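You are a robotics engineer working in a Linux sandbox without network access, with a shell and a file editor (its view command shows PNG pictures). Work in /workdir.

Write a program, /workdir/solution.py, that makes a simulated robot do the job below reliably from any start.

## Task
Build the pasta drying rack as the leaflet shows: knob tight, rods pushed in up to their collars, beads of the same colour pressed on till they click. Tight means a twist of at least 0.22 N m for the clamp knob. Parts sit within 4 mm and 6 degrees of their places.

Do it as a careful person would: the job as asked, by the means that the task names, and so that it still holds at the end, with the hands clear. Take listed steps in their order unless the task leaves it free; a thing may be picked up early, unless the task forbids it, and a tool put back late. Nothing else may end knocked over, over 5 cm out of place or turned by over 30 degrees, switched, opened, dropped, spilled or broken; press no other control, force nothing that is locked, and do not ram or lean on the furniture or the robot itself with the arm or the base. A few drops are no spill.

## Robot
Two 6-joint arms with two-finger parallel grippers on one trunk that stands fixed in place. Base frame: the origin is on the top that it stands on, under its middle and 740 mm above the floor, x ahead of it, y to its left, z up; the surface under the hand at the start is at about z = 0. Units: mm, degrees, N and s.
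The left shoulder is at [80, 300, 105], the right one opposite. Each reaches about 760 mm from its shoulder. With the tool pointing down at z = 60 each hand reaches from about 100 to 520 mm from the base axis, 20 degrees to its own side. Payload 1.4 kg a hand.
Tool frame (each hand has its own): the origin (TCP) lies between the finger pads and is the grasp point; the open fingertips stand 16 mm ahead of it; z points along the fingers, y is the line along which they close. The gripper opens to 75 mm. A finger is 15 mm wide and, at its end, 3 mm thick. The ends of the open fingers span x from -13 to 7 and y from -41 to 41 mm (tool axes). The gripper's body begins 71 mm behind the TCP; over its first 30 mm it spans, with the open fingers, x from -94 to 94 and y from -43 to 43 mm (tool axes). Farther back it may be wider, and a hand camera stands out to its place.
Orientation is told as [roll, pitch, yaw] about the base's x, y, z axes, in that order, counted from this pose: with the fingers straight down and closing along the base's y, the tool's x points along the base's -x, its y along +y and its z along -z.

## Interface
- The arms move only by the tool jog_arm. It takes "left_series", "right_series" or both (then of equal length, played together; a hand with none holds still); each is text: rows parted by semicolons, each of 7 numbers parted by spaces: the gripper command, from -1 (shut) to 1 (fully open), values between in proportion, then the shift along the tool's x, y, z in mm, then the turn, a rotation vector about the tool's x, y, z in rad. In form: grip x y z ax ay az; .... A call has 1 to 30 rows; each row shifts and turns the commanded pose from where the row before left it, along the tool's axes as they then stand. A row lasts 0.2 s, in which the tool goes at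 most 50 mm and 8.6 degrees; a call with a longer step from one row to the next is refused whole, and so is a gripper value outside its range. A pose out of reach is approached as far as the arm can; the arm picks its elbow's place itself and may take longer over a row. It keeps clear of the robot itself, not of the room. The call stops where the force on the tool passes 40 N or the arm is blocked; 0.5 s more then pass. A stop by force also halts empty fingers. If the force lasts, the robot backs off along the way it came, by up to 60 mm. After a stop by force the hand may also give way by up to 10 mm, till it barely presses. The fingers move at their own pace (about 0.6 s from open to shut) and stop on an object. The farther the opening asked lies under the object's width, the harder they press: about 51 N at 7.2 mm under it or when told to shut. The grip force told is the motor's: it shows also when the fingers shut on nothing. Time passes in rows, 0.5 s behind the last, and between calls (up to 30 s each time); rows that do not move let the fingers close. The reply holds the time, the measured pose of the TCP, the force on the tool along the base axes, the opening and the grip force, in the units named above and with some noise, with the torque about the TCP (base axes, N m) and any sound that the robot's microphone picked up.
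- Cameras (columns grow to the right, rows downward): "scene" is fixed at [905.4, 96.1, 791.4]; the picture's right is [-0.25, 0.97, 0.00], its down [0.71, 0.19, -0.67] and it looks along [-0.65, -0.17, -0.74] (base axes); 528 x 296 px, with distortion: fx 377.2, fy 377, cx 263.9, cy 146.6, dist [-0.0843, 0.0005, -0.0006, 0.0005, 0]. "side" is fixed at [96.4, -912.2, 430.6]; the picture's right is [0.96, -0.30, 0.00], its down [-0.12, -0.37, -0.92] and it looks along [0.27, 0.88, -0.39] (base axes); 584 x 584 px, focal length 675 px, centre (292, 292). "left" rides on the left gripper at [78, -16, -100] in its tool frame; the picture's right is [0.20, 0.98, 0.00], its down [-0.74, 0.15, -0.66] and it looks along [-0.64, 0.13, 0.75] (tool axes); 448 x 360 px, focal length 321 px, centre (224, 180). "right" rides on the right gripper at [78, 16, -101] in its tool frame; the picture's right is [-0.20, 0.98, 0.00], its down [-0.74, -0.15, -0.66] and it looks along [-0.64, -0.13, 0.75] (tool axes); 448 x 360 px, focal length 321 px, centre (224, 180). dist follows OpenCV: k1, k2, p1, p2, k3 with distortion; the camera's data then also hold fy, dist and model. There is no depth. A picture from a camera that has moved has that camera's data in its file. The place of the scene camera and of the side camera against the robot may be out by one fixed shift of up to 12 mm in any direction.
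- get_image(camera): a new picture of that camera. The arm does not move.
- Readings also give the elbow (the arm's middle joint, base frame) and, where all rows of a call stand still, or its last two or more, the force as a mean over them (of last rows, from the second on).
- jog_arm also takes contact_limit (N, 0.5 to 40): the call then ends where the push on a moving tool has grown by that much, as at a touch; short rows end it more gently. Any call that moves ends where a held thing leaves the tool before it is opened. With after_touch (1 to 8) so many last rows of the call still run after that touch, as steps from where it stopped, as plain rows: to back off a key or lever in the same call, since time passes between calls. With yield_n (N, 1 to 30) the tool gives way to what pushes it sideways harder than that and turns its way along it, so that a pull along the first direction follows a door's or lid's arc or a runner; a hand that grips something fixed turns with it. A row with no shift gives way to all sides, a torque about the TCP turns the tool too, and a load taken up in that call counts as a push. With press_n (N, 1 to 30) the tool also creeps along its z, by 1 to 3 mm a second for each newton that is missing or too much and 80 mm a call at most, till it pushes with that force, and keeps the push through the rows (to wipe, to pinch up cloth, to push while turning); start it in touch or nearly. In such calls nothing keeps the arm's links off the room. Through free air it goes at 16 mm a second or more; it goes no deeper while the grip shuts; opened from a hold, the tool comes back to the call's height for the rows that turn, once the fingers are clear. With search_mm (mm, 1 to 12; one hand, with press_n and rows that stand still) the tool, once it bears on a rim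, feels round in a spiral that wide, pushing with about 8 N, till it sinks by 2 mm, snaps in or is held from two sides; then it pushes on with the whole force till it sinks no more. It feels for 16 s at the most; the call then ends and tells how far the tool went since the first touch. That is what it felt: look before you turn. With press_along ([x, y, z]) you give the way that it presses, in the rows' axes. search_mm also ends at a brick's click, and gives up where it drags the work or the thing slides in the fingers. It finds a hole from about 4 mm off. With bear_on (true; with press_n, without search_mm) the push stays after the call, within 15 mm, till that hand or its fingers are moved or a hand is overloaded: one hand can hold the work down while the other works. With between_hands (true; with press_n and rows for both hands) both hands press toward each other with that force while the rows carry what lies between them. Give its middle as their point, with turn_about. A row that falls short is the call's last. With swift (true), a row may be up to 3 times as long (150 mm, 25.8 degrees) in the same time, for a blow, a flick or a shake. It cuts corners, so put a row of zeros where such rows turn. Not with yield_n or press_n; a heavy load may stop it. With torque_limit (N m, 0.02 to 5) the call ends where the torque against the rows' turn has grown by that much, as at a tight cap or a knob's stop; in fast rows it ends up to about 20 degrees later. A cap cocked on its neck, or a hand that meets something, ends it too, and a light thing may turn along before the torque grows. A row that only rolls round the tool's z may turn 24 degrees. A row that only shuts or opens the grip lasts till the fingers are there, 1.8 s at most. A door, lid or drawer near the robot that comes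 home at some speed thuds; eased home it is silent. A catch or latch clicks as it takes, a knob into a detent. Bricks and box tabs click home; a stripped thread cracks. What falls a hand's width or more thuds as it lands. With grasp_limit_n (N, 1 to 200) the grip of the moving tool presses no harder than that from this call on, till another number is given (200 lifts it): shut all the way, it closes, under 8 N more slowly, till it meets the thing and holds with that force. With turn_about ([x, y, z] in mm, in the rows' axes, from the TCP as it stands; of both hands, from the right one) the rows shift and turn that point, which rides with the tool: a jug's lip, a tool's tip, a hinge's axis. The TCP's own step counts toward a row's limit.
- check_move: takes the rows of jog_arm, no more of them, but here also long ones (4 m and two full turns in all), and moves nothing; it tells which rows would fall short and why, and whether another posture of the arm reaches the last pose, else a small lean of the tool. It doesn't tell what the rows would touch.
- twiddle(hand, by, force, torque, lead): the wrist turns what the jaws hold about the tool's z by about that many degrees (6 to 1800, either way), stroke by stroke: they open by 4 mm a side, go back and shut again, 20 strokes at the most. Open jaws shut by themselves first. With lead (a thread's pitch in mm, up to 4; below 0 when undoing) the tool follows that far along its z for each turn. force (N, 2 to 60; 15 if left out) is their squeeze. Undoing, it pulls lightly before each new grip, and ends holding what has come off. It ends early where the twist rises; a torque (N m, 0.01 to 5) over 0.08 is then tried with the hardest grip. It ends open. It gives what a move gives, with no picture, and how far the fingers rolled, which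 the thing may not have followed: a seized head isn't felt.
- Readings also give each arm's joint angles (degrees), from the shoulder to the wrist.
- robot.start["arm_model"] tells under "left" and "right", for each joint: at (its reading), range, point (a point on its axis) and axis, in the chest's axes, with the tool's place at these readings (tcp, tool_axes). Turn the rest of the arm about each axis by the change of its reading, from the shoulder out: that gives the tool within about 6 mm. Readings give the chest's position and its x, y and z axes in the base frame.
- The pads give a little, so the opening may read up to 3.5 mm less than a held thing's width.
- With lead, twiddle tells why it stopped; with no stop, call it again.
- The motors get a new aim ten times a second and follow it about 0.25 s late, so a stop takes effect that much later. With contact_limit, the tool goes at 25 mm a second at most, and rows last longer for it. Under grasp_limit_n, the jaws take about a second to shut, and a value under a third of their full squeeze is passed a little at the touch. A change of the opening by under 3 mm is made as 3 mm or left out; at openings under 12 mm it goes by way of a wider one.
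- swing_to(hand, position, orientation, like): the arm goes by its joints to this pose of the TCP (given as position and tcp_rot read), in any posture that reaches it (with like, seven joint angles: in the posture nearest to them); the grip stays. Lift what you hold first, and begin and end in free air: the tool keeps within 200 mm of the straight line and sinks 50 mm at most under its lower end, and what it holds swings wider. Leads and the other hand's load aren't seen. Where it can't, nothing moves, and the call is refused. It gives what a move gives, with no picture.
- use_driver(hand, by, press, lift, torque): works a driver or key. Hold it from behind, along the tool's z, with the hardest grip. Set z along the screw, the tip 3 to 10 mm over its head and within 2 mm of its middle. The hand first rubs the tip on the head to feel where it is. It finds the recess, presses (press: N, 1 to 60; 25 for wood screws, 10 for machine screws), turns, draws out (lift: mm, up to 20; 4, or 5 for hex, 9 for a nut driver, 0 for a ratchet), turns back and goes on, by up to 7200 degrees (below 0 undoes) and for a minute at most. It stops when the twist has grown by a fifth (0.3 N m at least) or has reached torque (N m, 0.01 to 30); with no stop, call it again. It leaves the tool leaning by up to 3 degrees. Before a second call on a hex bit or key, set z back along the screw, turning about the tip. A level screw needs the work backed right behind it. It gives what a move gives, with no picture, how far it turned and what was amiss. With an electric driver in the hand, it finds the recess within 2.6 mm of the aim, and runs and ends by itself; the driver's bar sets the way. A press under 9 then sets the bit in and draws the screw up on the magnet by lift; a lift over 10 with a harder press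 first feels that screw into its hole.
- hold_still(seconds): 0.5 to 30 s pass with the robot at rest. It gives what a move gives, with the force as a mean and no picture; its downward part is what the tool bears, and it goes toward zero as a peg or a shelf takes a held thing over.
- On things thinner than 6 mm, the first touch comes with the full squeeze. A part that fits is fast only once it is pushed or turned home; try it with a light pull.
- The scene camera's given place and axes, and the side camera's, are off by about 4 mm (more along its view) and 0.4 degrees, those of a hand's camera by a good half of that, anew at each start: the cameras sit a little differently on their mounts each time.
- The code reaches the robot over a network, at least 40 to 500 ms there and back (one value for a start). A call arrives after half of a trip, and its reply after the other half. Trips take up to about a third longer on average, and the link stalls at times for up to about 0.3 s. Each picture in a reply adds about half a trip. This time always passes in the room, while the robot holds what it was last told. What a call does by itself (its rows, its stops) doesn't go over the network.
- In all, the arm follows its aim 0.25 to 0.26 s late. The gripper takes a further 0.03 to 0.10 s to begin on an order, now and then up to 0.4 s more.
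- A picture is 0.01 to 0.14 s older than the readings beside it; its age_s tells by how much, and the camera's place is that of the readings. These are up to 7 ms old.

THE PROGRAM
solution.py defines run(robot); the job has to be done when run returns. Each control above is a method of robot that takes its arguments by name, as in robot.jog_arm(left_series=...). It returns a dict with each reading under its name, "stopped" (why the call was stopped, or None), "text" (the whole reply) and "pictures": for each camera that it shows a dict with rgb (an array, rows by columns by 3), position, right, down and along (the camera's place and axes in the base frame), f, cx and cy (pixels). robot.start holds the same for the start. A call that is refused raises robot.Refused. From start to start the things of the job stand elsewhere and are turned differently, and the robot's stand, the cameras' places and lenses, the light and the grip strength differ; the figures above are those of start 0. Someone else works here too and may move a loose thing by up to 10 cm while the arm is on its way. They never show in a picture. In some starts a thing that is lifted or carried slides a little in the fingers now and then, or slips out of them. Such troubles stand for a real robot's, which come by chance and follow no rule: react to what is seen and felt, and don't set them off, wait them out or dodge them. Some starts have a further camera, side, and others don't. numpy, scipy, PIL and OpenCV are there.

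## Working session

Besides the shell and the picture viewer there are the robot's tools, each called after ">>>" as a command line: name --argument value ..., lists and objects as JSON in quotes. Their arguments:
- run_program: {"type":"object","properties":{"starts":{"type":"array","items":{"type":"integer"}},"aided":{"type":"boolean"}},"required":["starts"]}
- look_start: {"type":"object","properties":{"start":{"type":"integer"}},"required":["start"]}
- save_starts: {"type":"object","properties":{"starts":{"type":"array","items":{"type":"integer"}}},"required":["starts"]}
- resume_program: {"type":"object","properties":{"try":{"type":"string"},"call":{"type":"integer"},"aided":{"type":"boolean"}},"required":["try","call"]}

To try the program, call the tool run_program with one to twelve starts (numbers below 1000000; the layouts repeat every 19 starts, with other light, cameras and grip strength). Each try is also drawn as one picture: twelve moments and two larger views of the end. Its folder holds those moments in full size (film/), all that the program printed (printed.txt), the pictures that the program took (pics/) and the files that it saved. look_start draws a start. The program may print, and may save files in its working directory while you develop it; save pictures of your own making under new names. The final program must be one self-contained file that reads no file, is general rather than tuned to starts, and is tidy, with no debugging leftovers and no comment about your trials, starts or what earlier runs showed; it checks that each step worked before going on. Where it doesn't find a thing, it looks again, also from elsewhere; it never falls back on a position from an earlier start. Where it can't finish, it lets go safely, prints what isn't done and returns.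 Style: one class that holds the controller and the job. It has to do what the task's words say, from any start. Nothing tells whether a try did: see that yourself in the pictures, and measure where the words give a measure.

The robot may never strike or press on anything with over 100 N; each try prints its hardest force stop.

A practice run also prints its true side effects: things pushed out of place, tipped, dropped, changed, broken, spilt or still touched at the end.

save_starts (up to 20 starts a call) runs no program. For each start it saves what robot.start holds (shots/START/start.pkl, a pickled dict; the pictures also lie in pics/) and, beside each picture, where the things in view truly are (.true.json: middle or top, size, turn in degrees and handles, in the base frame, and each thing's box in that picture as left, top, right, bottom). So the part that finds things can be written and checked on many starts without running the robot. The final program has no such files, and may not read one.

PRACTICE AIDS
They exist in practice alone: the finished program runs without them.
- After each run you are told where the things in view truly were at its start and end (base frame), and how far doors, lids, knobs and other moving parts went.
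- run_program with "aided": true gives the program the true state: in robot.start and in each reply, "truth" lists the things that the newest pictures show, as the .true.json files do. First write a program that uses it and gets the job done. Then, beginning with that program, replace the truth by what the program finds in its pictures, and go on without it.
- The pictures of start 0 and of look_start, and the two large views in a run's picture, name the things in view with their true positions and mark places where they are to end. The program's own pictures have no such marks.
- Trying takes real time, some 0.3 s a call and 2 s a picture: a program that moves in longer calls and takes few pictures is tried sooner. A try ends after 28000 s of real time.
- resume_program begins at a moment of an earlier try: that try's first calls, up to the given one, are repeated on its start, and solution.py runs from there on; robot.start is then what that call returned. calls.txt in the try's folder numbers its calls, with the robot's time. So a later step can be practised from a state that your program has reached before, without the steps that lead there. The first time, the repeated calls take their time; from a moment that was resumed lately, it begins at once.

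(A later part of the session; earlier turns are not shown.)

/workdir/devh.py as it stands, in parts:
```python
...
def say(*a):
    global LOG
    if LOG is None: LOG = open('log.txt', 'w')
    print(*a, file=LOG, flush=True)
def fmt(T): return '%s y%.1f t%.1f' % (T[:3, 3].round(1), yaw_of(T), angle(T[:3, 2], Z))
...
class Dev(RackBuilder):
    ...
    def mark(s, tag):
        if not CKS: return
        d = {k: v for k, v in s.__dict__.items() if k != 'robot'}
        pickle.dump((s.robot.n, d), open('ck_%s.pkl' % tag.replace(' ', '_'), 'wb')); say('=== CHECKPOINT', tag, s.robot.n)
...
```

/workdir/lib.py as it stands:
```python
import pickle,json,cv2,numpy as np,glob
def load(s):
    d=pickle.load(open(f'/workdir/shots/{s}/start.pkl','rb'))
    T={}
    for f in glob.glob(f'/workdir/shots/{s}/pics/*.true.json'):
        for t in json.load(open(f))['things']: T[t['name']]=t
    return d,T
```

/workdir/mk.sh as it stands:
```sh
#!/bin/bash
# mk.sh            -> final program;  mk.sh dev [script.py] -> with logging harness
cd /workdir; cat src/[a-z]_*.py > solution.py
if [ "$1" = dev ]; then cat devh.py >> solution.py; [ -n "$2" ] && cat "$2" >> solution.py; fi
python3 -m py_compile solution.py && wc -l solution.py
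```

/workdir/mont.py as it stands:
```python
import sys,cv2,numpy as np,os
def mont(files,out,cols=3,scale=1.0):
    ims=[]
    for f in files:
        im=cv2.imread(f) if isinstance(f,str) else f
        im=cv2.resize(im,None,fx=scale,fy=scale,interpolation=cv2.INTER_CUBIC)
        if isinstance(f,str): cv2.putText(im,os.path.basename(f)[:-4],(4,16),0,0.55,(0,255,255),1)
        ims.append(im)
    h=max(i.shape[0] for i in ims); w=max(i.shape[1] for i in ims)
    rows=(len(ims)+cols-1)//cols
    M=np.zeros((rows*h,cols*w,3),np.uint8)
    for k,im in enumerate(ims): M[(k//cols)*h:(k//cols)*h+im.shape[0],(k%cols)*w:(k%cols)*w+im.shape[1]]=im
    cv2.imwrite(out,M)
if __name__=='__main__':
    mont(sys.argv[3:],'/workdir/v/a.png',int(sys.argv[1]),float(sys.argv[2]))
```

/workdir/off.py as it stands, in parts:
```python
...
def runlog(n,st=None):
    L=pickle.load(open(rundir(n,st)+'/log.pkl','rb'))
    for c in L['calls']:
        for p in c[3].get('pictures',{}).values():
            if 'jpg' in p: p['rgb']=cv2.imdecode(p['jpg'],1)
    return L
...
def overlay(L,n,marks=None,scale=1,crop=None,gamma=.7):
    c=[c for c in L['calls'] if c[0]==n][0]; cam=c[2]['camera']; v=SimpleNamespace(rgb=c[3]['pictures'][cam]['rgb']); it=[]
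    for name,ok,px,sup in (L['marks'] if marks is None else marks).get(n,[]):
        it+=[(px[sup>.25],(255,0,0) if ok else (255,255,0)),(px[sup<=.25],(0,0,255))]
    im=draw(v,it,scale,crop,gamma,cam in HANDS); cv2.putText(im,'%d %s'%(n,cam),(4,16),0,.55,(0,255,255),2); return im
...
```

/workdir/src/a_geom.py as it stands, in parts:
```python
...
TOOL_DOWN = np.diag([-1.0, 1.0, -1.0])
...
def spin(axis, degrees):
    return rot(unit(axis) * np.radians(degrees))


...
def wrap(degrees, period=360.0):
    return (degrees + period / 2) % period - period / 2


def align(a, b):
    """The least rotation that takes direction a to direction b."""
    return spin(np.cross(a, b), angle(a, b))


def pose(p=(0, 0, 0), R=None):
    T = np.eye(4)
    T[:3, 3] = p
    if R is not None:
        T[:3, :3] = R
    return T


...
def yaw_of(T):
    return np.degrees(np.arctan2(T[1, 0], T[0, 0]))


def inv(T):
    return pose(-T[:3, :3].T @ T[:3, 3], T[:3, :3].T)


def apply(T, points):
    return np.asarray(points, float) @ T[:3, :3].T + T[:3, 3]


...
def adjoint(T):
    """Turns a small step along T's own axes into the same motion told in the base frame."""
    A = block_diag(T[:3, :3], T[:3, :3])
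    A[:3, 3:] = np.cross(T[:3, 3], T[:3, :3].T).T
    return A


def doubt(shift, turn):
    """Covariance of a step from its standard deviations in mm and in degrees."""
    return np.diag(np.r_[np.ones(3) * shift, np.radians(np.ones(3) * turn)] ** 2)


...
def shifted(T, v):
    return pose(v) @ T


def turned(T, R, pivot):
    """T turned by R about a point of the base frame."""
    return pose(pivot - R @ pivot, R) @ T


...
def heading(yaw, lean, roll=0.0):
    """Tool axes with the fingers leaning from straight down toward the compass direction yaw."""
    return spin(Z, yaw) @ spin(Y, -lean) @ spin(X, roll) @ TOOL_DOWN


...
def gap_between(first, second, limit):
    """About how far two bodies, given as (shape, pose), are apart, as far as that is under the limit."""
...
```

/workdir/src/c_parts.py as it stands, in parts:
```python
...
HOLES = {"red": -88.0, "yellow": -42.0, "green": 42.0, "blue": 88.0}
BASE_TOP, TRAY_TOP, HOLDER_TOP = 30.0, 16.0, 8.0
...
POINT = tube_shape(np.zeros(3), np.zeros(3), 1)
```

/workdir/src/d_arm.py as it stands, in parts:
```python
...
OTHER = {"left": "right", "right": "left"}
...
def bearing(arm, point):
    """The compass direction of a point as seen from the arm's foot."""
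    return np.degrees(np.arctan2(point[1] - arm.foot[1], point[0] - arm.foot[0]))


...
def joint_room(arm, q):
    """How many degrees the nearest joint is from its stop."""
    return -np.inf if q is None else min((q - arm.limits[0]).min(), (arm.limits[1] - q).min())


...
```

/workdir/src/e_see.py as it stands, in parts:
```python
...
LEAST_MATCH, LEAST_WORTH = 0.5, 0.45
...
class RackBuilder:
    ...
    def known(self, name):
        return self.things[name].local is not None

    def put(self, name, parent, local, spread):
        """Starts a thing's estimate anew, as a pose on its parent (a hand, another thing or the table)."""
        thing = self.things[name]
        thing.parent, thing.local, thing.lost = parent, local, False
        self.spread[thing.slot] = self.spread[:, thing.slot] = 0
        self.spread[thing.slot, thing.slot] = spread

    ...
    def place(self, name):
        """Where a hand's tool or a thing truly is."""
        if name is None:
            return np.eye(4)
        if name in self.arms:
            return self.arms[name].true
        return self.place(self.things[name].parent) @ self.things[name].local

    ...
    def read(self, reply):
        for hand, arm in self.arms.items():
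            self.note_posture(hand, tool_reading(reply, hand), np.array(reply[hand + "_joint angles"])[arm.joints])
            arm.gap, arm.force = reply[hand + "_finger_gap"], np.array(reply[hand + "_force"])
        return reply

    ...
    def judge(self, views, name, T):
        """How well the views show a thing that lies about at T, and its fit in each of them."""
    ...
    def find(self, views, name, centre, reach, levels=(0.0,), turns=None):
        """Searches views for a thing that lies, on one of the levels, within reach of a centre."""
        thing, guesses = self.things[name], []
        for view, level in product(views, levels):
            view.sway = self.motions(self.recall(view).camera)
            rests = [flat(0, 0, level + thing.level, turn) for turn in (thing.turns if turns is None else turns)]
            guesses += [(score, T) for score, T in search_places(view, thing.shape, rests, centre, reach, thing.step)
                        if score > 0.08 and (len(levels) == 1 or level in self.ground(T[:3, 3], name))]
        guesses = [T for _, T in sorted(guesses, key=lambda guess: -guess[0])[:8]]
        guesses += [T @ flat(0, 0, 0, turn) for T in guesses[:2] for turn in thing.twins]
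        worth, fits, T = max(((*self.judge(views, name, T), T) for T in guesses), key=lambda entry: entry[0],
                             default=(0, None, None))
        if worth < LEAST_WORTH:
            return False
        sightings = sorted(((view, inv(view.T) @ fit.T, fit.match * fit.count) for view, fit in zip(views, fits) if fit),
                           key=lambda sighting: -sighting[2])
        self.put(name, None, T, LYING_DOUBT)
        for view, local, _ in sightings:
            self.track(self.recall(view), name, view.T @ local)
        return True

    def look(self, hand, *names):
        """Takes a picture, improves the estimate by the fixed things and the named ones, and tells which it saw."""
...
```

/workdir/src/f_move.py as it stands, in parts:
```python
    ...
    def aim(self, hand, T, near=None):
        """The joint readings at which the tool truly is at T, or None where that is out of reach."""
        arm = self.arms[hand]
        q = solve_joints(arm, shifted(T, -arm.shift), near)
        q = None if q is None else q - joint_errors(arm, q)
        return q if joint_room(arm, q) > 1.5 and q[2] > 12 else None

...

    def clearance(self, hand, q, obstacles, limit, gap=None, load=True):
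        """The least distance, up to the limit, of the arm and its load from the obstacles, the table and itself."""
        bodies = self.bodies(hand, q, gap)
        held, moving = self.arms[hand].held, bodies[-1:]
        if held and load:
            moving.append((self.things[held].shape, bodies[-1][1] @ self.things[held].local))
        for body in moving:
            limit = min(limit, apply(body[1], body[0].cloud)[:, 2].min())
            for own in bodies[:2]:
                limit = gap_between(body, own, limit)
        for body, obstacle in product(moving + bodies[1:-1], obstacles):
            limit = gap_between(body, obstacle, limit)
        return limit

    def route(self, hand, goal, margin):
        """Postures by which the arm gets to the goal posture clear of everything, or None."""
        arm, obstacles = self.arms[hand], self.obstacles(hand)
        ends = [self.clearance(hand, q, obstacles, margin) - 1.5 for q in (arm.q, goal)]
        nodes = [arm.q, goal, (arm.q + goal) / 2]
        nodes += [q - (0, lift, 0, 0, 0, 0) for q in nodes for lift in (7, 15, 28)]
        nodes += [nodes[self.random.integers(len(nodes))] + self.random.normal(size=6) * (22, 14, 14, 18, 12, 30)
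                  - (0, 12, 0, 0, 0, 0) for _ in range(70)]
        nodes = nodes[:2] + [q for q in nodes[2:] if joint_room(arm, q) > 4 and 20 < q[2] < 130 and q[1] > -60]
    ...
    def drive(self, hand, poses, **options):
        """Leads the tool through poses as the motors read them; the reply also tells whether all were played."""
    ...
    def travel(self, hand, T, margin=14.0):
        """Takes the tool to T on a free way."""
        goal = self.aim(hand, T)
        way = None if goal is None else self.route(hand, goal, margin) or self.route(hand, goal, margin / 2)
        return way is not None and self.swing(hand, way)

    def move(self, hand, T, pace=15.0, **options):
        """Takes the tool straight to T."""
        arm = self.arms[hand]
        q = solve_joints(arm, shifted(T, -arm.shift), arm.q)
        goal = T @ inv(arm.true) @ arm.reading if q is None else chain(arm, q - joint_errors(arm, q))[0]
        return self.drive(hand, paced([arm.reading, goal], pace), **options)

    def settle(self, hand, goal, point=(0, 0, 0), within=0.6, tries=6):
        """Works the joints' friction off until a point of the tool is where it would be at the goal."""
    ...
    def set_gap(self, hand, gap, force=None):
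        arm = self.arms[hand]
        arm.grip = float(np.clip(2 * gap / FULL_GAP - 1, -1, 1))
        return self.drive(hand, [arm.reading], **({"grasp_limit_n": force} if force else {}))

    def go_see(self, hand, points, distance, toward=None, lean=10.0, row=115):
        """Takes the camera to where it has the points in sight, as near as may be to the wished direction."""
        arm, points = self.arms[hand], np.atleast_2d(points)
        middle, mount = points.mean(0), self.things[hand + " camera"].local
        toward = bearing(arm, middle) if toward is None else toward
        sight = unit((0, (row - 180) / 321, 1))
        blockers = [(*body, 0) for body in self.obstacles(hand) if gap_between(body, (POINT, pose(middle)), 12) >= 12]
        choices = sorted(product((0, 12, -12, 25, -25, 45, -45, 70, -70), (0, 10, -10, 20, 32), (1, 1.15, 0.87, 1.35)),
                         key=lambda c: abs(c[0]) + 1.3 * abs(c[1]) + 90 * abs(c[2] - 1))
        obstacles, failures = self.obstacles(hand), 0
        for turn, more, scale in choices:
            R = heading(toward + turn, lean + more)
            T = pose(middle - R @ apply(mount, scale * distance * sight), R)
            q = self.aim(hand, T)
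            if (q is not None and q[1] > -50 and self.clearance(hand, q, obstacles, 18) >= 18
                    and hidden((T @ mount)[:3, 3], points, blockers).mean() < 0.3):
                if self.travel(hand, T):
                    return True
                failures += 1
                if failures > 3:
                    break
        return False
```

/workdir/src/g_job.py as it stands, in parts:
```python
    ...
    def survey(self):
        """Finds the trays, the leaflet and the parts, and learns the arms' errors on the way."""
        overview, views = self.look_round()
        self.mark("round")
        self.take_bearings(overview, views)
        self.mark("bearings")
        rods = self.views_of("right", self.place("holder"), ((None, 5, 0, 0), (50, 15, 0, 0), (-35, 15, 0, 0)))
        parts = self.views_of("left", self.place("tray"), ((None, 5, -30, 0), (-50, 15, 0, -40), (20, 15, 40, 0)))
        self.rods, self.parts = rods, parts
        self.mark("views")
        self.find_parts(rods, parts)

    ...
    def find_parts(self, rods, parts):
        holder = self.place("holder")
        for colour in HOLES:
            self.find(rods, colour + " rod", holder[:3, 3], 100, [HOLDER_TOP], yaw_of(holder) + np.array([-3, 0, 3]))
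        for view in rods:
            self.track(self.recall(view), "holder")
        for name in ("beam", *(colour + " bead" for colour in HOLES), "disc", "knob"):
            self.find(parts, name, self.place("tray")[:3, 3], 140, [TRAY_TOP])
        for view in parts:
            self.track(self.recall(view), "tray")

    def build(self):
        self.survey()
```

```bash
cd /workdir; python3 - <<'E'
p='src/e_see.py'; s=open(p).read()
s=s.replace('''        worth, fits, T = max(((*self.judge(views, name, T), T) for T in guesses), key=lambda entry: entry[0],
                             default=(0, None, None))
        if worth < LEAST_WORTH:
            return False
''','''        verdicts = [(*self.judge(views, name, T), T) for T in guesses]
        worth, fits, T = max(verdicts, default=(0, None, None),
                             key=lambda entry: (entry[0] - LEAST_WORTH) * sum(fit.count for fit in entry[1] if fit))
        if worth < LEAST_WORTH:
            return False
''')
open(p,'w').write(s)

p='src/f_move.py'; s=open(p).read()
s=s.replace("return q if joint_room(arm, q) > 1.5 and q[2] > 12 else None","return q if joint_room(arm, q) > 1.5 and 12 < q[2] < 132 else None")
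a=s.index('    def clearance('); b=s.index('    def route(')
s=s[:a]+'''    def load(self, hand, T):
        """What the hand holds, with the tool at T."""
        held = self.arms[hand].held
        return [(self.things[held].shape, T @ self.things[held].local)] if held else []

    def clearance(self, hand, q, obstacles, limit, gap=None, load=True):
        """The least distance, up to the limit, of the arm and its load from the obstacles, the table and itself."""
        bodies = self.bodies(hand, q, gap)
        moving = bodies[-1:] + (self.load(hand, bodies[-1][1]) if load else [])
        for body in moving:
            limit = min(limit, apply(body[1], body[0].cloud)[:, 2].min())
            for own in bodies[:2]:
                limit = gap_between(body, own, limit)
        for body, obstacle in product(moving + bodies[1:-1], obstacles):
            limit = gap_between(body, obstacle, limit)
        return limit

    def trouble(self, hand, poses, obstacles, gap):
        """How awkward it is to take the tool through the poses: 0 with room all round, infinite if it can't be."""
        arm, postures = self.arms[hand], [None]
        for T in poses:
            postures.append(self.aim(hand, T, postures[-1]))
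            if postures[-1] is None:
                return np.inf
        room = min(min(joint_room(arm, q), 136 - q[2]) for q in postures[1:])
        clear = min(self.clearance(hand, q, obstacles, 8, gap, False) for q in postures[1:])
        return np.inf if clear < 0.5 else max(12 - room, 0) ** 2 / 10 + (8 - clear) ** 2 / 5

'''+s[b:]
s=s.replace("toward=None, lean=10.0, row=115):","toward=None, lean=10.0, row=115, extra=()):")
s=s.replace('''        blockers = [(*body, 0) for body in self.obstacles(hand) if gap_between(body, (POINT, pose(middle)), 12) >= 12]
''','''        obstacles, failures = self.obstacles(hand) + list(extra), 0
        blockers = [(*body, 0) for body in obstacles if gap_between(body, (POINT, pose(middle)), 12) >= 12]
''').replace("        obstacles, failures = self.obstacles(hand), 0\n","")
open(p,'w').write(s)
E
mv src/g_job.py src/g_find.py; python3 - <<'E'
p='/workdir/src/g_find.py'; s=open(p).read()
s=s[:s.index('\n    def build(self)')]
s=s.replace('        self.mark("round")\n','').replace('        self.mark("bearings")\n','').replace('        self.rods, self.parts = rods, parts\n        self.mark("views")\n','')
s=s.replace('''        for name in ("beam", *(colour + " bead" for colour in HOLES), "disc", "knob"):
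''','''        if not self.known("post"):
            self.find(parts, "post", self.place("tray")[:3, 3], 130, [TRAY_TOP])
        for name in ("beam", *(colour + " bead" for colour in HOLES), "disc", "knob"):
''')
open(p,'w').write(s)
E
cat > src/h_hands.py <<'E'

    # ------------------------------------------------------------ handling

    def best_goal(self, hand, name, held_as, goal, way, but=()):
        """Of the poses that look like the goal, the handiest for a thing held so, and its trouble.

        way lists shifts of the base frame by which the thing must also be able to lie off the goal."""
        kind, obstacles = KINDS[name.split()[-1]], self.obstacles(hand, [name, OTHER[hand], *but])
        choices = [(self.trouble(hand, [shifted(goal @ same, step) @ inv(held_as) for step in way], obstacles,
                                 kind.width + 6) + kind.liking(goal @ same @ inv(held_as), self.arms[hand]), goal @ same)
                   for same in kind.sames]
        return min(choices, key=lambda choice: choice[0])

    def plan_grasp(self, name, hands, goal, way, but=()):
        """The hand and the tool's pose on a thing by which it is best taken from where it lies to a goal."""
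        kind, lying, best = KINDS[name.split()[-1]], self.place(name), (np.inf, None, None)
        for (rank, grasp), hand in product(enumerate(kind.grasps), hands):
            cost = rank + 4 * hands.index(hand)
            if cost < best[0]:
                cost += self.best_goal(hand, name, inv(grasp), goal, way, but)[0]
            obstacles = self.obstacles(hand, [name, OTHER[hand]])
            for same in kind.sames if cost < best[0] else ():
                T = lying @ same @ grasp
                total = cost + kind.liking(T, self.arms[hand])
                if total < best[0]:
                    poses = [T @ pose(-APPROACH * Z), T @ pose(-APPROACH / 2 * Z), T, shifted(T, 30 * Z)]
                    total += self.trouble(hand, poses, obstacles, kind.gap)
                    best = min(best, (total, hand, same @ grasp), key=lambda choice: choice[0])
        return best[1:]

    def take_in_hand(self, hand, name):
        """The jaws have centred the thing and squared it."""
        kind, local = KINDS[name.split()[-1]], inv(self.place(hand)) @ self.place(name)
        for axis in kind.axes:
            direction = local[:3, :3] @ axis
            local = turned(local, align(direction, direction * (1, 0, 1)), np.zeros(3))
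        direction = local[:3, :3] @ kind.axes[0]
        local = shifted(local, -Y * local[1, 3])
        spread = adjoint(inv(local))
        self.put(name, hand, local, spread @ doubt((1.5, 0.3, 1.5), (0.8, 2, 0.8)) @ spread.T)
        self.things[name].freedom = spread @ doubt((6, 0.5, 6), (1.5, 8, 1.5)) @ spread.T
        self.arms[hand].held = name

    def pick(self, hand, name, grasp):
        kind, arm = KINDS[name.split()[-1]], self.arms[hand]
        self.set_gap(hand, kind.gap)
        if not self.travel(hand, self.place(name) @ grasp @ pose(-APPROACH * Z)):
            return False
        for back in (18, 0):
            if not self.look(hand, name).seen[name]:
                return False
            self.move(hand, self.place(name) @ grasp @ pose(-back * Z), 8)
        self.settle(hand, self.place(name) @ grasp, within=0.8, tries=3)
        self.set_gap(hand, 0)
        if abs(arm.gap - kind.width) > 4:
            return False
        self.take_in_hand(hand, name)
        self.move(hand, shifted(self.place(hand), 30 * Z), 8)
        return self.look(hand, name).seen[name]

    def tool_for(self, name, T):
        """Where the tool must be for the thing in its jaws to be at T."""
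        return T @ inv(self.things[name].local)

    def watch(self, hand, name, goal, points, distance, toward=None, lean=15.0):
        """Posts the other hand's camera where it sees the points once the held thing is at the goal."""
        q = self.aim(hand, self.tool_for(name, goal))
        extra = self.bodies(hand, q) + [(self.things[name].shape, goal)]
        return self.go_see(OTHER[hand], points, distance, toward, lean, 125, extra)

    def line_up(self, hand, name, target, local, tip, within=0.6, rounds=4):
        """Brings the tip of a held thing to where it is with the thing at a pose on the target, by both cameras."""
        for _ in range(rounds):
            seen = [self.look(eye, target, name).seen for eye in (OTHER[hand], hand)]
            goal = self.place(target) @ local
            if np.linalg.norm(apply(goal, tip) - apply(self.place(name), tip)) < within:
                return True
            self.settle(hand, self.tool_for(name, goal), apply(self.things[name].local, tip), within * 0.7, 4)
        return False

    def press(self, hand, direction, force, rows=5, **options):
        arm = self.arms[hand]
        along = [round(float(v), 4) for v in self.place(hand)[:3, :3].T @ direction]
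        return self.drive(hand, [arm.reading] * rows, press_n=force, press_along=along, **options)
E
cat >> src/c_parts.py <<'E'


def grips(points, yaw, leans):
    return [pose(point, heading(yaw, lean)) for lean in leans for point in points]


def new_kind(width, gap, axes, sames, grasps):
    """How a kind of part is handled: its width in the jaws and their opening for it, its axes that the jaws
    square, the turns (about the first axis) that leave it looking the same, and the tool's poses on it, best first."""
    return SimpleNamespace(width=width, gap=gap, axes=axes, sames=[pose(R=spin(axes[0], turn)) for turn in sames],
                           grasps=grasps, liking=lambda T, arm: abs(T[2, 1]) * 12
                           + abs(wrap(yaw_of(T @ pose(R=TOOL_DOWN)) - bearing(arm, T[:3, 3]))) / 30)


APPROACH = 50.0
KINDS = {
    "post": new_kind(25.5, 56, (Z, X), (0, 180), grips([(0, 0, 116)], 0, (25, 32, 40, 18))),
    "beam": new_kind(30, 56, (X, Z), (0,), grips([(0, 0, 7)], 0, (32, 38, 43, 25))),
    "disc": new_kind(36, 56, (Z,), range(0, 360, 15), grips([(-8, 0, 16.5)], 0, (30, 38))),
    "knob": new_kind(31, 54, (Z,), range(0, 360, 15), grips([(0, 0, 25)], 0, (35, 42, 28))),
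    "rod": new_kind(10, 30, (Y,), range(0, 360, 10), grips([(0, -55, 1)], 90, (30, 38, 22))),
    "bead": new_kind(20.5, 40, (Y,), range(0, 360, 10), grips([(0, 6, 9)], -90, (30, 38))),
}
E
cat > src/j_job.py <<'E'

    # ------------------------------------------------------------ the job

    def build(self):
        self.survey()
E
cat > ex4.py <<'E'
def script(c):
    c.survey(); c.mark('survey')
    seat=pose((0,0,6)); way=[(0,0,0),(0,0,30),(0,0,50)]
    hand,grasp=c.plan_grasp('post',['left'],c.place('base')@seat,way)
    say('grasp',hand,grasp)
    ok=c.pick(hand,'post',grasp); say('picked',ok); c.mark('post_up')
    if not ok: return
    cost,goal=c.best_goal(hand,'post',c.things['post'].local,c.place('base')@seat,way)
    local=inv(c.place('base'))@goal
    say('watch',c.watch(hand,'post',shifted(goal,30*Z),apply(goal,[(0,0,24),(0,0,50)]),230,75))
    c.look('right','base')
    say('travel',c.travel(hand,c.tool_for('post',shifted(goal,(-40,0,50)))))
    c.look('left','base','post')
    c.move(hand,c.tool_for('post',shifted(c.place('base')@local,34*Z)))
    say('line',c.line_up(hand,'post','base',shifted(local,27*Z),(0,0,0)))
    c.mark('post_over')
    r=c.press(hand,-Z,12,search_mm=4); say(r['text'])
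    c.look('right','base','post'); c.look('left','base','post'); say(fmt(inv(c.place('base'))@c.place('post')))
    c.mark('post_in')
    r=c.press(hand,-Z,25,10); say(r['text'])
    c.look('right','base','post'); say(fmt(inv(c.place('base'))@c.place('post')))
    c.mark('post_pressed')
    for k in range(4): c.move(hand,shifted(c.place(hand),3*Z),3)
    c.look('right','base','post'); say(fmt(inv(c.place('base'))@c.place('post')),fmt(c.place('base')))
E
./mk.sh dev ex4.py
```

```text
1451 solution.py
```

>>> run_program --starts '[5]' --aided true

```text
start 5: the program ran to its end; ended at 145 s after 78 calls; force stops 0; side effects: pr post is still touched; picture: runs/010_start5/film.png
truly, at the start (base frame, mm): pasta rack base middle [312.0, -37.0, 15.0], turned -83.0 degrees; pasta rack post middle [413.0, 276.0, 95.0], turned -90.0 degrees; pasta rack beam middle [332.0, 112.0, 29.0], turned -90.0 degrees; clamp disc middle [358.0, 276.0, 22.0], turned -90.0 degrees; red drying rod middle [316.0, -284.0, 29.0], turned 2.0 degrees; yellow drying rod middle [366.0, -283.0, 29.0], turned 2.0 degrees; green drying rod middle [416.0, -281.0, 29.0], turned 2.0 degrees; blue drying rod middle [266.0, -286.0, 29.0], turned 2.0 degrees; clamp knob middle [349.0, 204.0, 31.0], turned -55.0 degrees; red end bead middle [248.0, 202.0, 26.0], turned 159.0 degrees; yellow end bead middle [303.0, 202.0, 26.0], turned 159.0 degrees; green end bead middle [248.0, 277.0, 26.0], turned 159.0 degrees; blue end bead middle [303.0, 277.0, 26.0], turned 159.0 degrees; rod holder middle [340.0, -284.0, 15.0], turned -88.0 degrees; pasta rack parts holder middle [332.0, 192.0, 9.0], turned -90.0 degrees; pasta drying rack leaflet middle [565.0, -40.0, 133.0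], turned -90.0 degrees
truly, at the end (base frame, mm): pasta rack base middle [313.0, -37.0, 15.0], turned -83.0 degrees; pasta rack post middle [315.0, -36.0, 99.0], turned -83.0 degrees; pasta rack beam middle [332.0, 112.0, 29.0], turned -90.0 degrees; clamp disc middle [358.0, 276.0, 22.0], turned -90.0 degrees; red drying rod middle [316.0, -284.0, 29.0], turned 2.0 degrees; yellow drying rod middle [366.0, -283.0, 29.0], turned 2.0 degrees; green drying rod middle [416.0, -281.0, 29.0], turned 2.0 degrees; blue drying rod middle [266.0, -286.0, 29.0], turned 2.0 degrees; clamp knob middle [349.0, 204.0, 31.0], turned -55.0 degrees; red end bead middle [248.0, 202.0, 26.0], turned 159.0 degrees; yellow end bead middle [303.0, 202.0, 26.0], turned 159.0 degrees; green end bead middle [248.0, 277.0, 26.0], turned 159.0 degrees; blue end bead middle [303.0, 277.0, 26.0], turned 159.0 degrees; rod holder middle [340.0, -284.0, 15.0], turned -88.0 degrees; pasta drying rack leaflet middle [565.0, -40.0, 133.0], turned -90.0 degrees; pasta rack parts holder middle [332.0, 192.0, 9.0], turned -90.0 degrees
calls 78 pics 31 cpu 31
```

```bash
cd /workdir; cat > lg.sh <<'E'
#!/bin/bash
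# lg.sh run [start] [from-pattern]
d=$(ls -d runs/$(printf %03d $1)_start${2:-*} | head -1)
sed -n "/${3:-.}/,\$p" $d/log.txt | grep -v -E "^(left|right|chest|time)[_ :]" | sed 's/  */ /g; s/\[ /[/g; s/ \]/]/g' | cut -c1-${W:-260}
E
chmod +x lg.sh; ./lg.sh 10 5 "CHECKPOINT survey"
cat > sv.py <<'E'
# sv.py run start cols scale n1 n2 ... | a:b
from off import *
L=runlog(sys.argv[1],sys.argv[2]); pics=[k[0] for k in L['calls'] if k[1]=='get_image']; ns=[]
for a in sys.argv[5:]:
    if ':' in a: lo,hi=map(int,a.split(':')); ns+=[n for n in pics if lo<=n<=hi]
    else: ns.append(int(a))
mont([overlay(L,n,{} if os.environ.get('RAW') else None,float(sys.argv[4])) for n in ns],'v/a.png',int(sys.argv[3]))
E
python3 sv.py 10 5 3 1 32:78
```

```text
=== CHECKPOINT survey 30
grasp left [[-0.85 0. 0.53 0.]
 [0. 1. 0. 0.]
 [-0.53 0. -0.85 116.]
 [0. 0. 0. 1.]]
#31 t73 l 1r d[-0.1 -0. 0.2] at[274.1 145.2 131.7] e[-0.1 -0. 0.2] F[-0.7 1. -0.4] M[0.03, 0.02, 0.02] gap56.1/0 
#32 t76 l 8r d[112. 130.8 31.5] at[386. 276.1 163.2] e[-1.1 -0.5 1.4] F[1.4 -0.4 1.1] M[0.03, -0.02, 0.0] gap56.1/0 
#33 t76 PIC left
 post True m0.72 n196 d[-0.9 -1.1 -1.1] [-0. 0.1 -0.1] -> [413.8 277.1 3.7] y-0.6 t0.1
#34 t78 l 7r d[17.6 0.5 -28.5] at[404.2 277. 135.9] e[0.2 0. 0.9] F[-0.2 -1.1 1.7] M[0.05, 0.08, 0.0] gap56.1/0 
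#35 t78 PIC left
 post True m0.66 n179 d[0.3 -0.2 -0.1] [0.1 -0. 0.] -> [413.9 277. 3.6] y-0.6 t0.1
#36 t80 l 5r d[9.4 -0. -16.3] at[413.8 277.2 119.8] e[0.1 0.2 0.] F[1.6 -1.3 1.7] M[0.02, 0.04, -0.02] gap56.1/0 
#37 t82 l 1r d[0.5 -0.2 0.2] at[414.3 277. 120.] e[0.5 -0.4 0.2] F[-0.7 1. 1.] M[0.02, 0.03, 0.0] gap25.4/50 
#38 t84 l 6r d[-3. 0.4 23.5] at[411.3 277.3 143.4] e[-3. 0.6 -6.4] F[-1. -1.1 -2.3] M[-0.02, -0.04, 0.02] gap25.4/50 
#39 t84 PIC left
 post True m0.87 n101 d[1.3 -0.1 0.2] [0.2 -1.1 -0.5] -> [409.7 277.6 26.9] y-0.6 t0.3
picked True
=== CHECKPOINT post_up 39
#40 t90 r 20r d[35.5 69.5 -49.8] at[299.5 -136.3 80.5] e[1.1 -0. 1.6] F[-2. 1.2 0.6] M[-0.07, -0.01, -0.07] gap74.9/0 
watch True
#41 t90 PIC right
 base True m0.87 n223 d[0.6 1. 0.4] [0.4 0.3 0.] -> [313. -36.1 0.2] y7.2 t0.2
#42 t94 l 15r d[-135.8 -311.5 27.6] at[275.8 -34.3 171.] e[1.2 1.3 -1.4] F[-0.8 4.1 -3.3] M[-0.01, 0.01, -0.07] gap25.4/50 
travel True
#43 t94 PIC left
 base True m0.98 n49 d[-1.4 0.1 2.1] [-0.3 0. -0.2] -> [313. -35.9 0.3] y7.2 t0.2
 post True m0.85 n101 d[-0.4 -0.3 0.1] [0. 0.2 -0.2] -> [275.5 -34.2 53.2] y7.0 t0.5
#44 t96 l 5r d[35.6 -1.3 -9.9] at[312.5 -36.3 159.5] e[-1.2 0.2 2.8] F[0. -0.8 -0.1] M[0.04, 0.02, 0.01] gap25.4/50 
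#45 t96 PIC right
 base True m0.87 n215 d[0.2 -0.4 0.1] [0.2 0.1 -0.1] -> [313.1 -36. 0.3] y7.2 t0.2
 post True m0.76 n165 d[-0.7 -0.5 -0.3] [-0.1 0.6 -1.3] -> [311.7 -36.8 42.9] y6.7 t0.1
#46 t96 PIC left
 base True m0.99 n42 d[-0.1 0.3 0.3] [-0.1 -0.1 0.1] -> [313.1 -35.9 0.3] y7.2 t0.2
 post True m0.86 n101 d[-0.1 -0.2 0.] [0.1 -0.1 -0.1] -> [311.9 -37.1 42.7] y6.7 t0.1
#47 t98 l 2r d[1.3 0.4 -10.5] at[314.1 -36.2 148.5] e[-0.4 -0.2 -1.2] F[0.7 -1.7 0.] M[0.04, 0.0, 0.04] gap25.4/51 
#48 t99 l 1r d[0.2 -0.4 -0.3] at[314.3 -36.6 148.2] e[-0.2 -0.7 -1.2] F[2.3 -4.9 2.1] M[0.05, 0.07, -0.05] gap25.4/50 
#49 t100 l 1r d[1. 0.7 -0.7] at[315.4 -35.8 147.5] e[1. 0.2 -2.2] F[1. -3.4 -0.7] M[-0.01, -0.01, 0.0] gap25.4/50 
#50 t101 l 1r d[-0.1 0.3 1.3] at[315.2 -35.5 148.8] e[0.6 0.4 -0.8] F[-0.5 1.1 -1.9] M[-0.07, -0.04, -0.03] gap25.4/50 
#51 t101 PIC right
 base True m0.85 n194 d[0.1 -0.2 0.2] [0.1 0. -0.] -> [313.1 -36. 0.3] y7.2 t0.2
 post True m0.76 n174 d[-0.1 -0.7 -0.1] [0.2 0.4 -1.] -> [313.6 -35.5 32.4] y7.1 t0.5
#52 t101 PIC left
 base True m0.99 n45 d[-0.4 0. 0.3] [-0.1 0. -0.1] -> [313.1 -35.9 0.3] y7.2 t0.2
 post True m0.84 n100 d[-0. -0.1 0.1] [0. -0.1 -0.] -> [313.5 -35.2 31.9] y7.0 t0.6
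#53 t103 l 1r d[-0.2 -0.1 0.7] at[315.4 -35.5 149.] e[0. -0.3 0.1] F[-1. 3.1 -3.4] M[-0.01, 0.02, -0.02] gap25.4/50 
#54 t104 l 1r d[-0.6 -0.6 0.3] at[314.9 -36.1 149.3] e[0.2 -0.3 -0.5] F[1.1 -0.9 -0.6] M[-0.01, 0.01, -0.04] gap25.4/50 
#55 t105 l 1r d[-1. 0.9 1.3] at[313.9 -35.2 150.6] e[-0.5 0.5 1.1] F[1.1 -2.6 0.9] M[0.04, 0.05, -0.01] gap25.4/50 
#56 t106 l 1r d[0.3 0.4 0.5] at[314.2 -34.9 151.] e[0.5 1.7 1.] F[-2.9 6.1 -4.8] M[-0.07, -0.12, 0.06] gap25.4/50 
#57 t106 PIC right
 base True m0.85 n200 d[-0.1 0. 0.1] [0.1 0. -0.] -> [313.1 -35.9 0.3] y7.2 t0.2
 post True m0.74 n171 d[-0.1 -0.7 0.7] [0.1 0.1 -0.5] -> [313. -35.4 35.1] y7.1 t0.0
#58 t106 PIC left
 base True m0.98 n44 d[-0.5 0. 0.2] [-0.1 0.1 -0.1] -> [313.1 -35.9 0.3] y7.2 t0.2
 post True m0.85 n100 d[0. -0.1 0.1] [0. -0.1 -0.] -> [312.9 -35.4 35.7] y7.1 t0.0
#59 t108 l 1r d[-0. -0.5 -0.8] at[314.2 -35.4 151.2] e[-0.7 0. 1.3] F[-0.1 0.8 -1.1] M[0.05, 0.02, -0.05] gap25.4/50 
#60 t109 l 1r d[0.3 -0.1 0.] at[314.5 -35.5 151.2] e[0.2 0.6 1.5] F[-0.5 1.9 -1.2] M[0.01, 0.01, 0.0] gap25.4/50 
#61 t110 l 1r d[0.7 -1.5 -1.4] at[315.2 -37. 149.8] e[0.2 -1.5 0.2] F[-1.3 4.9 -2.3] M[0.01, 0.02, -0.02] gap25.4/50 
#62 t111 l 1r d[-0.1 1.1 -1.7] at[315. -35.9 148.1] e[0.4 0.1 -1.5] F[-1. 1.8 -2.1] M[0.03, 0.0, -0.02] gap25.4/50 
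#63 t111 PIC right
 base True m0.84 n193 d[-0. -0.2 -0.1] [0.1 0. -0.] -> [313.1 -35.9 0.3] y7.2 t0.2
 post True m0.75 n174 d[-0.1 -0.6 -0.5] [0.2 0.2 -0.6] -> [313.6 -36.2 31.5] y7.3 t0.3
#64 t111 PIC left
 base True m0.99 n45 d[-0.3 0.1 0.2] [-0.1 0. -0.1] -> [313.1 -35.9 0.3] y7.2 t0.2
 post True m0.85 n102 d[0.1 -0.1 -0.] [0. -0.2 -0.] -> [313.5 -36.1 31.4] y7.3 t0.3
#65 t112 l 1r d[-0.1 0.2 0.7] at[315. -35.7 148.5] e[0.2 -0. -1.1] F[0.3 0.7 -0.5] M[-0.03, -0.01, 0.01] gap25.4/50 
#66 t114 l 1r d[-0.2 0.2 0.4] at[314.8 -35.5 148.9] e[0.2 0.3 -0.9] F[-0.2 1.7 -1.7] M[-0.03, 0.0, 0.01] gap25.4/50 
#67 t114 l 1r d[0.1 -0. 0.8] at[315. -35.5 149.7] e[0.2 0.1 0.3] F[0.7 -0.5 -1.] M[-0.01, -0.02, -0.03] gap25.4/50 
#68 t115 l 1r d[0.2 -0.2 -0.6] at[315.2 -35.7 149.1] e[0.9 0.1 -0.6] F[1.7 -3.4 -0.2] M[0.04, -0.01, 0.05] gap25.4/50 
line False
=== CHECKPOINT post_over 68
#69 t135 l 5r {'press_n': 12, 'press_along': [0.53, -0.01, 0.85], 'search_mm': 4} d[-0.9 0.7 -27.] at[314.3 -35. 122.] e[-1.2 0.2 -26.7] F[-2. 1.1 7.9] M[0.26, 0.19, 0.0] gap25.4/50 the left tool went since the first touch: [0.0, 0.0, -0.5]
the left tool went since the first touch: [0.0, 0.0, -0.5]
#70 t135 PIC right
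 base True m0.78 n176 d[0. -0.1 0.] [0.1 -0. 0.] -> [313.1 -35.9 0.3] y7.2 t0.2
 post True m0.50 n110 d[-1.9 1.5 -1.] [0.2 0.4 -0.1] -> [317.3 -35.2 4.9] y6.4 t2.6
#71 t135 PIC left
 base True m0.98 n53 d[-0.7 0.9 -0.8] [-0. 0.5 0.1] -> [313.1 -35.9 0.2] y7.2 t0.2
 post True m0.75 n99 d[-0.2 0.5 0.3] [0.3 0.1 -0.1] -> [318.6 -36.1 6.5] y6.3 t2.8
[5.4 -0.8 6.2] y-0.9 t3.0
=== CHECKPOINT post_in 71
#72 t138 l 10r {'press_n': 25, 'press_along': [0.57, 0.01, 0.82]} d[2.8 0.5 -2.8] at[317. -34.5 120.] e[2.8 0.6 -2.3] F[-4. 0.7 21.4] M[0.53, 0.31, 0.05] gap25.7/50 
#73 t138 PIC right
 base True m0.77 n182 d[0.2 -0.2 0.1] [0. -0. -0.] -> [313.1 -36. 0.2] y7.2 t0.2
 post False m0.28 n108 d[-0.7 0.2 0.3] [-0.1 -0.2 -0.1] -> [327.1 -37. 4.] y5.7 t5.8
[13.8 -2.7 3.8] y-1.5 t5.9
=== CHECKPOINT post_pressed 73
#74 t140 l 3r d[0. 0.1 0.2] at[317. -34.4 120.2] e[0. 0.1 -2.8] F[-4.7 2.1 17.9] M[0.51, 0.23, 0.03] gap25.4/50 
#75 t142 l 3r d[0.1 -0.3 0.3] at[317.1 -34.7 120.4] e[0.2 -0. -3.] F[-5.4 4.1 15.1] M[0.48, 0.16, 0.03] gap25.4/50 
#76 t143 l 3r d[0.1 -0.2 0.3] at[317.2 -34.9 120.7] e[0.1 -0.1 -2.8] F[-5.3 5.1 15.1] M[0.42, 0.14, -0.01] gap25.4/50 
#77 t144 l 3r d[0.3 -0.6 0.4] at[317.5 -35.5 121.1] e[0.2 -0.5 -2.9] F[-5. 3.7 12.9] M[0.36, 0.03, -0.05] gap25.4/49 
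#78 t144 PIC right
 base True m0.77 n184 d[0.1 -0.1 0.] [0. -0. -0.] -> [313.1 -36. 0.2] y7.2 t0.2
 post False m0.26 n110 d[-1. 0.7 -0.2] [-0. -0.1 -0.2] -> [327.5 -37.5 5.1] y5.7 t5.7
[14.1 -3.3 4.9] y-1.5 t5.8 [313.1 -36. 0.2] y7.2 t0.2
```

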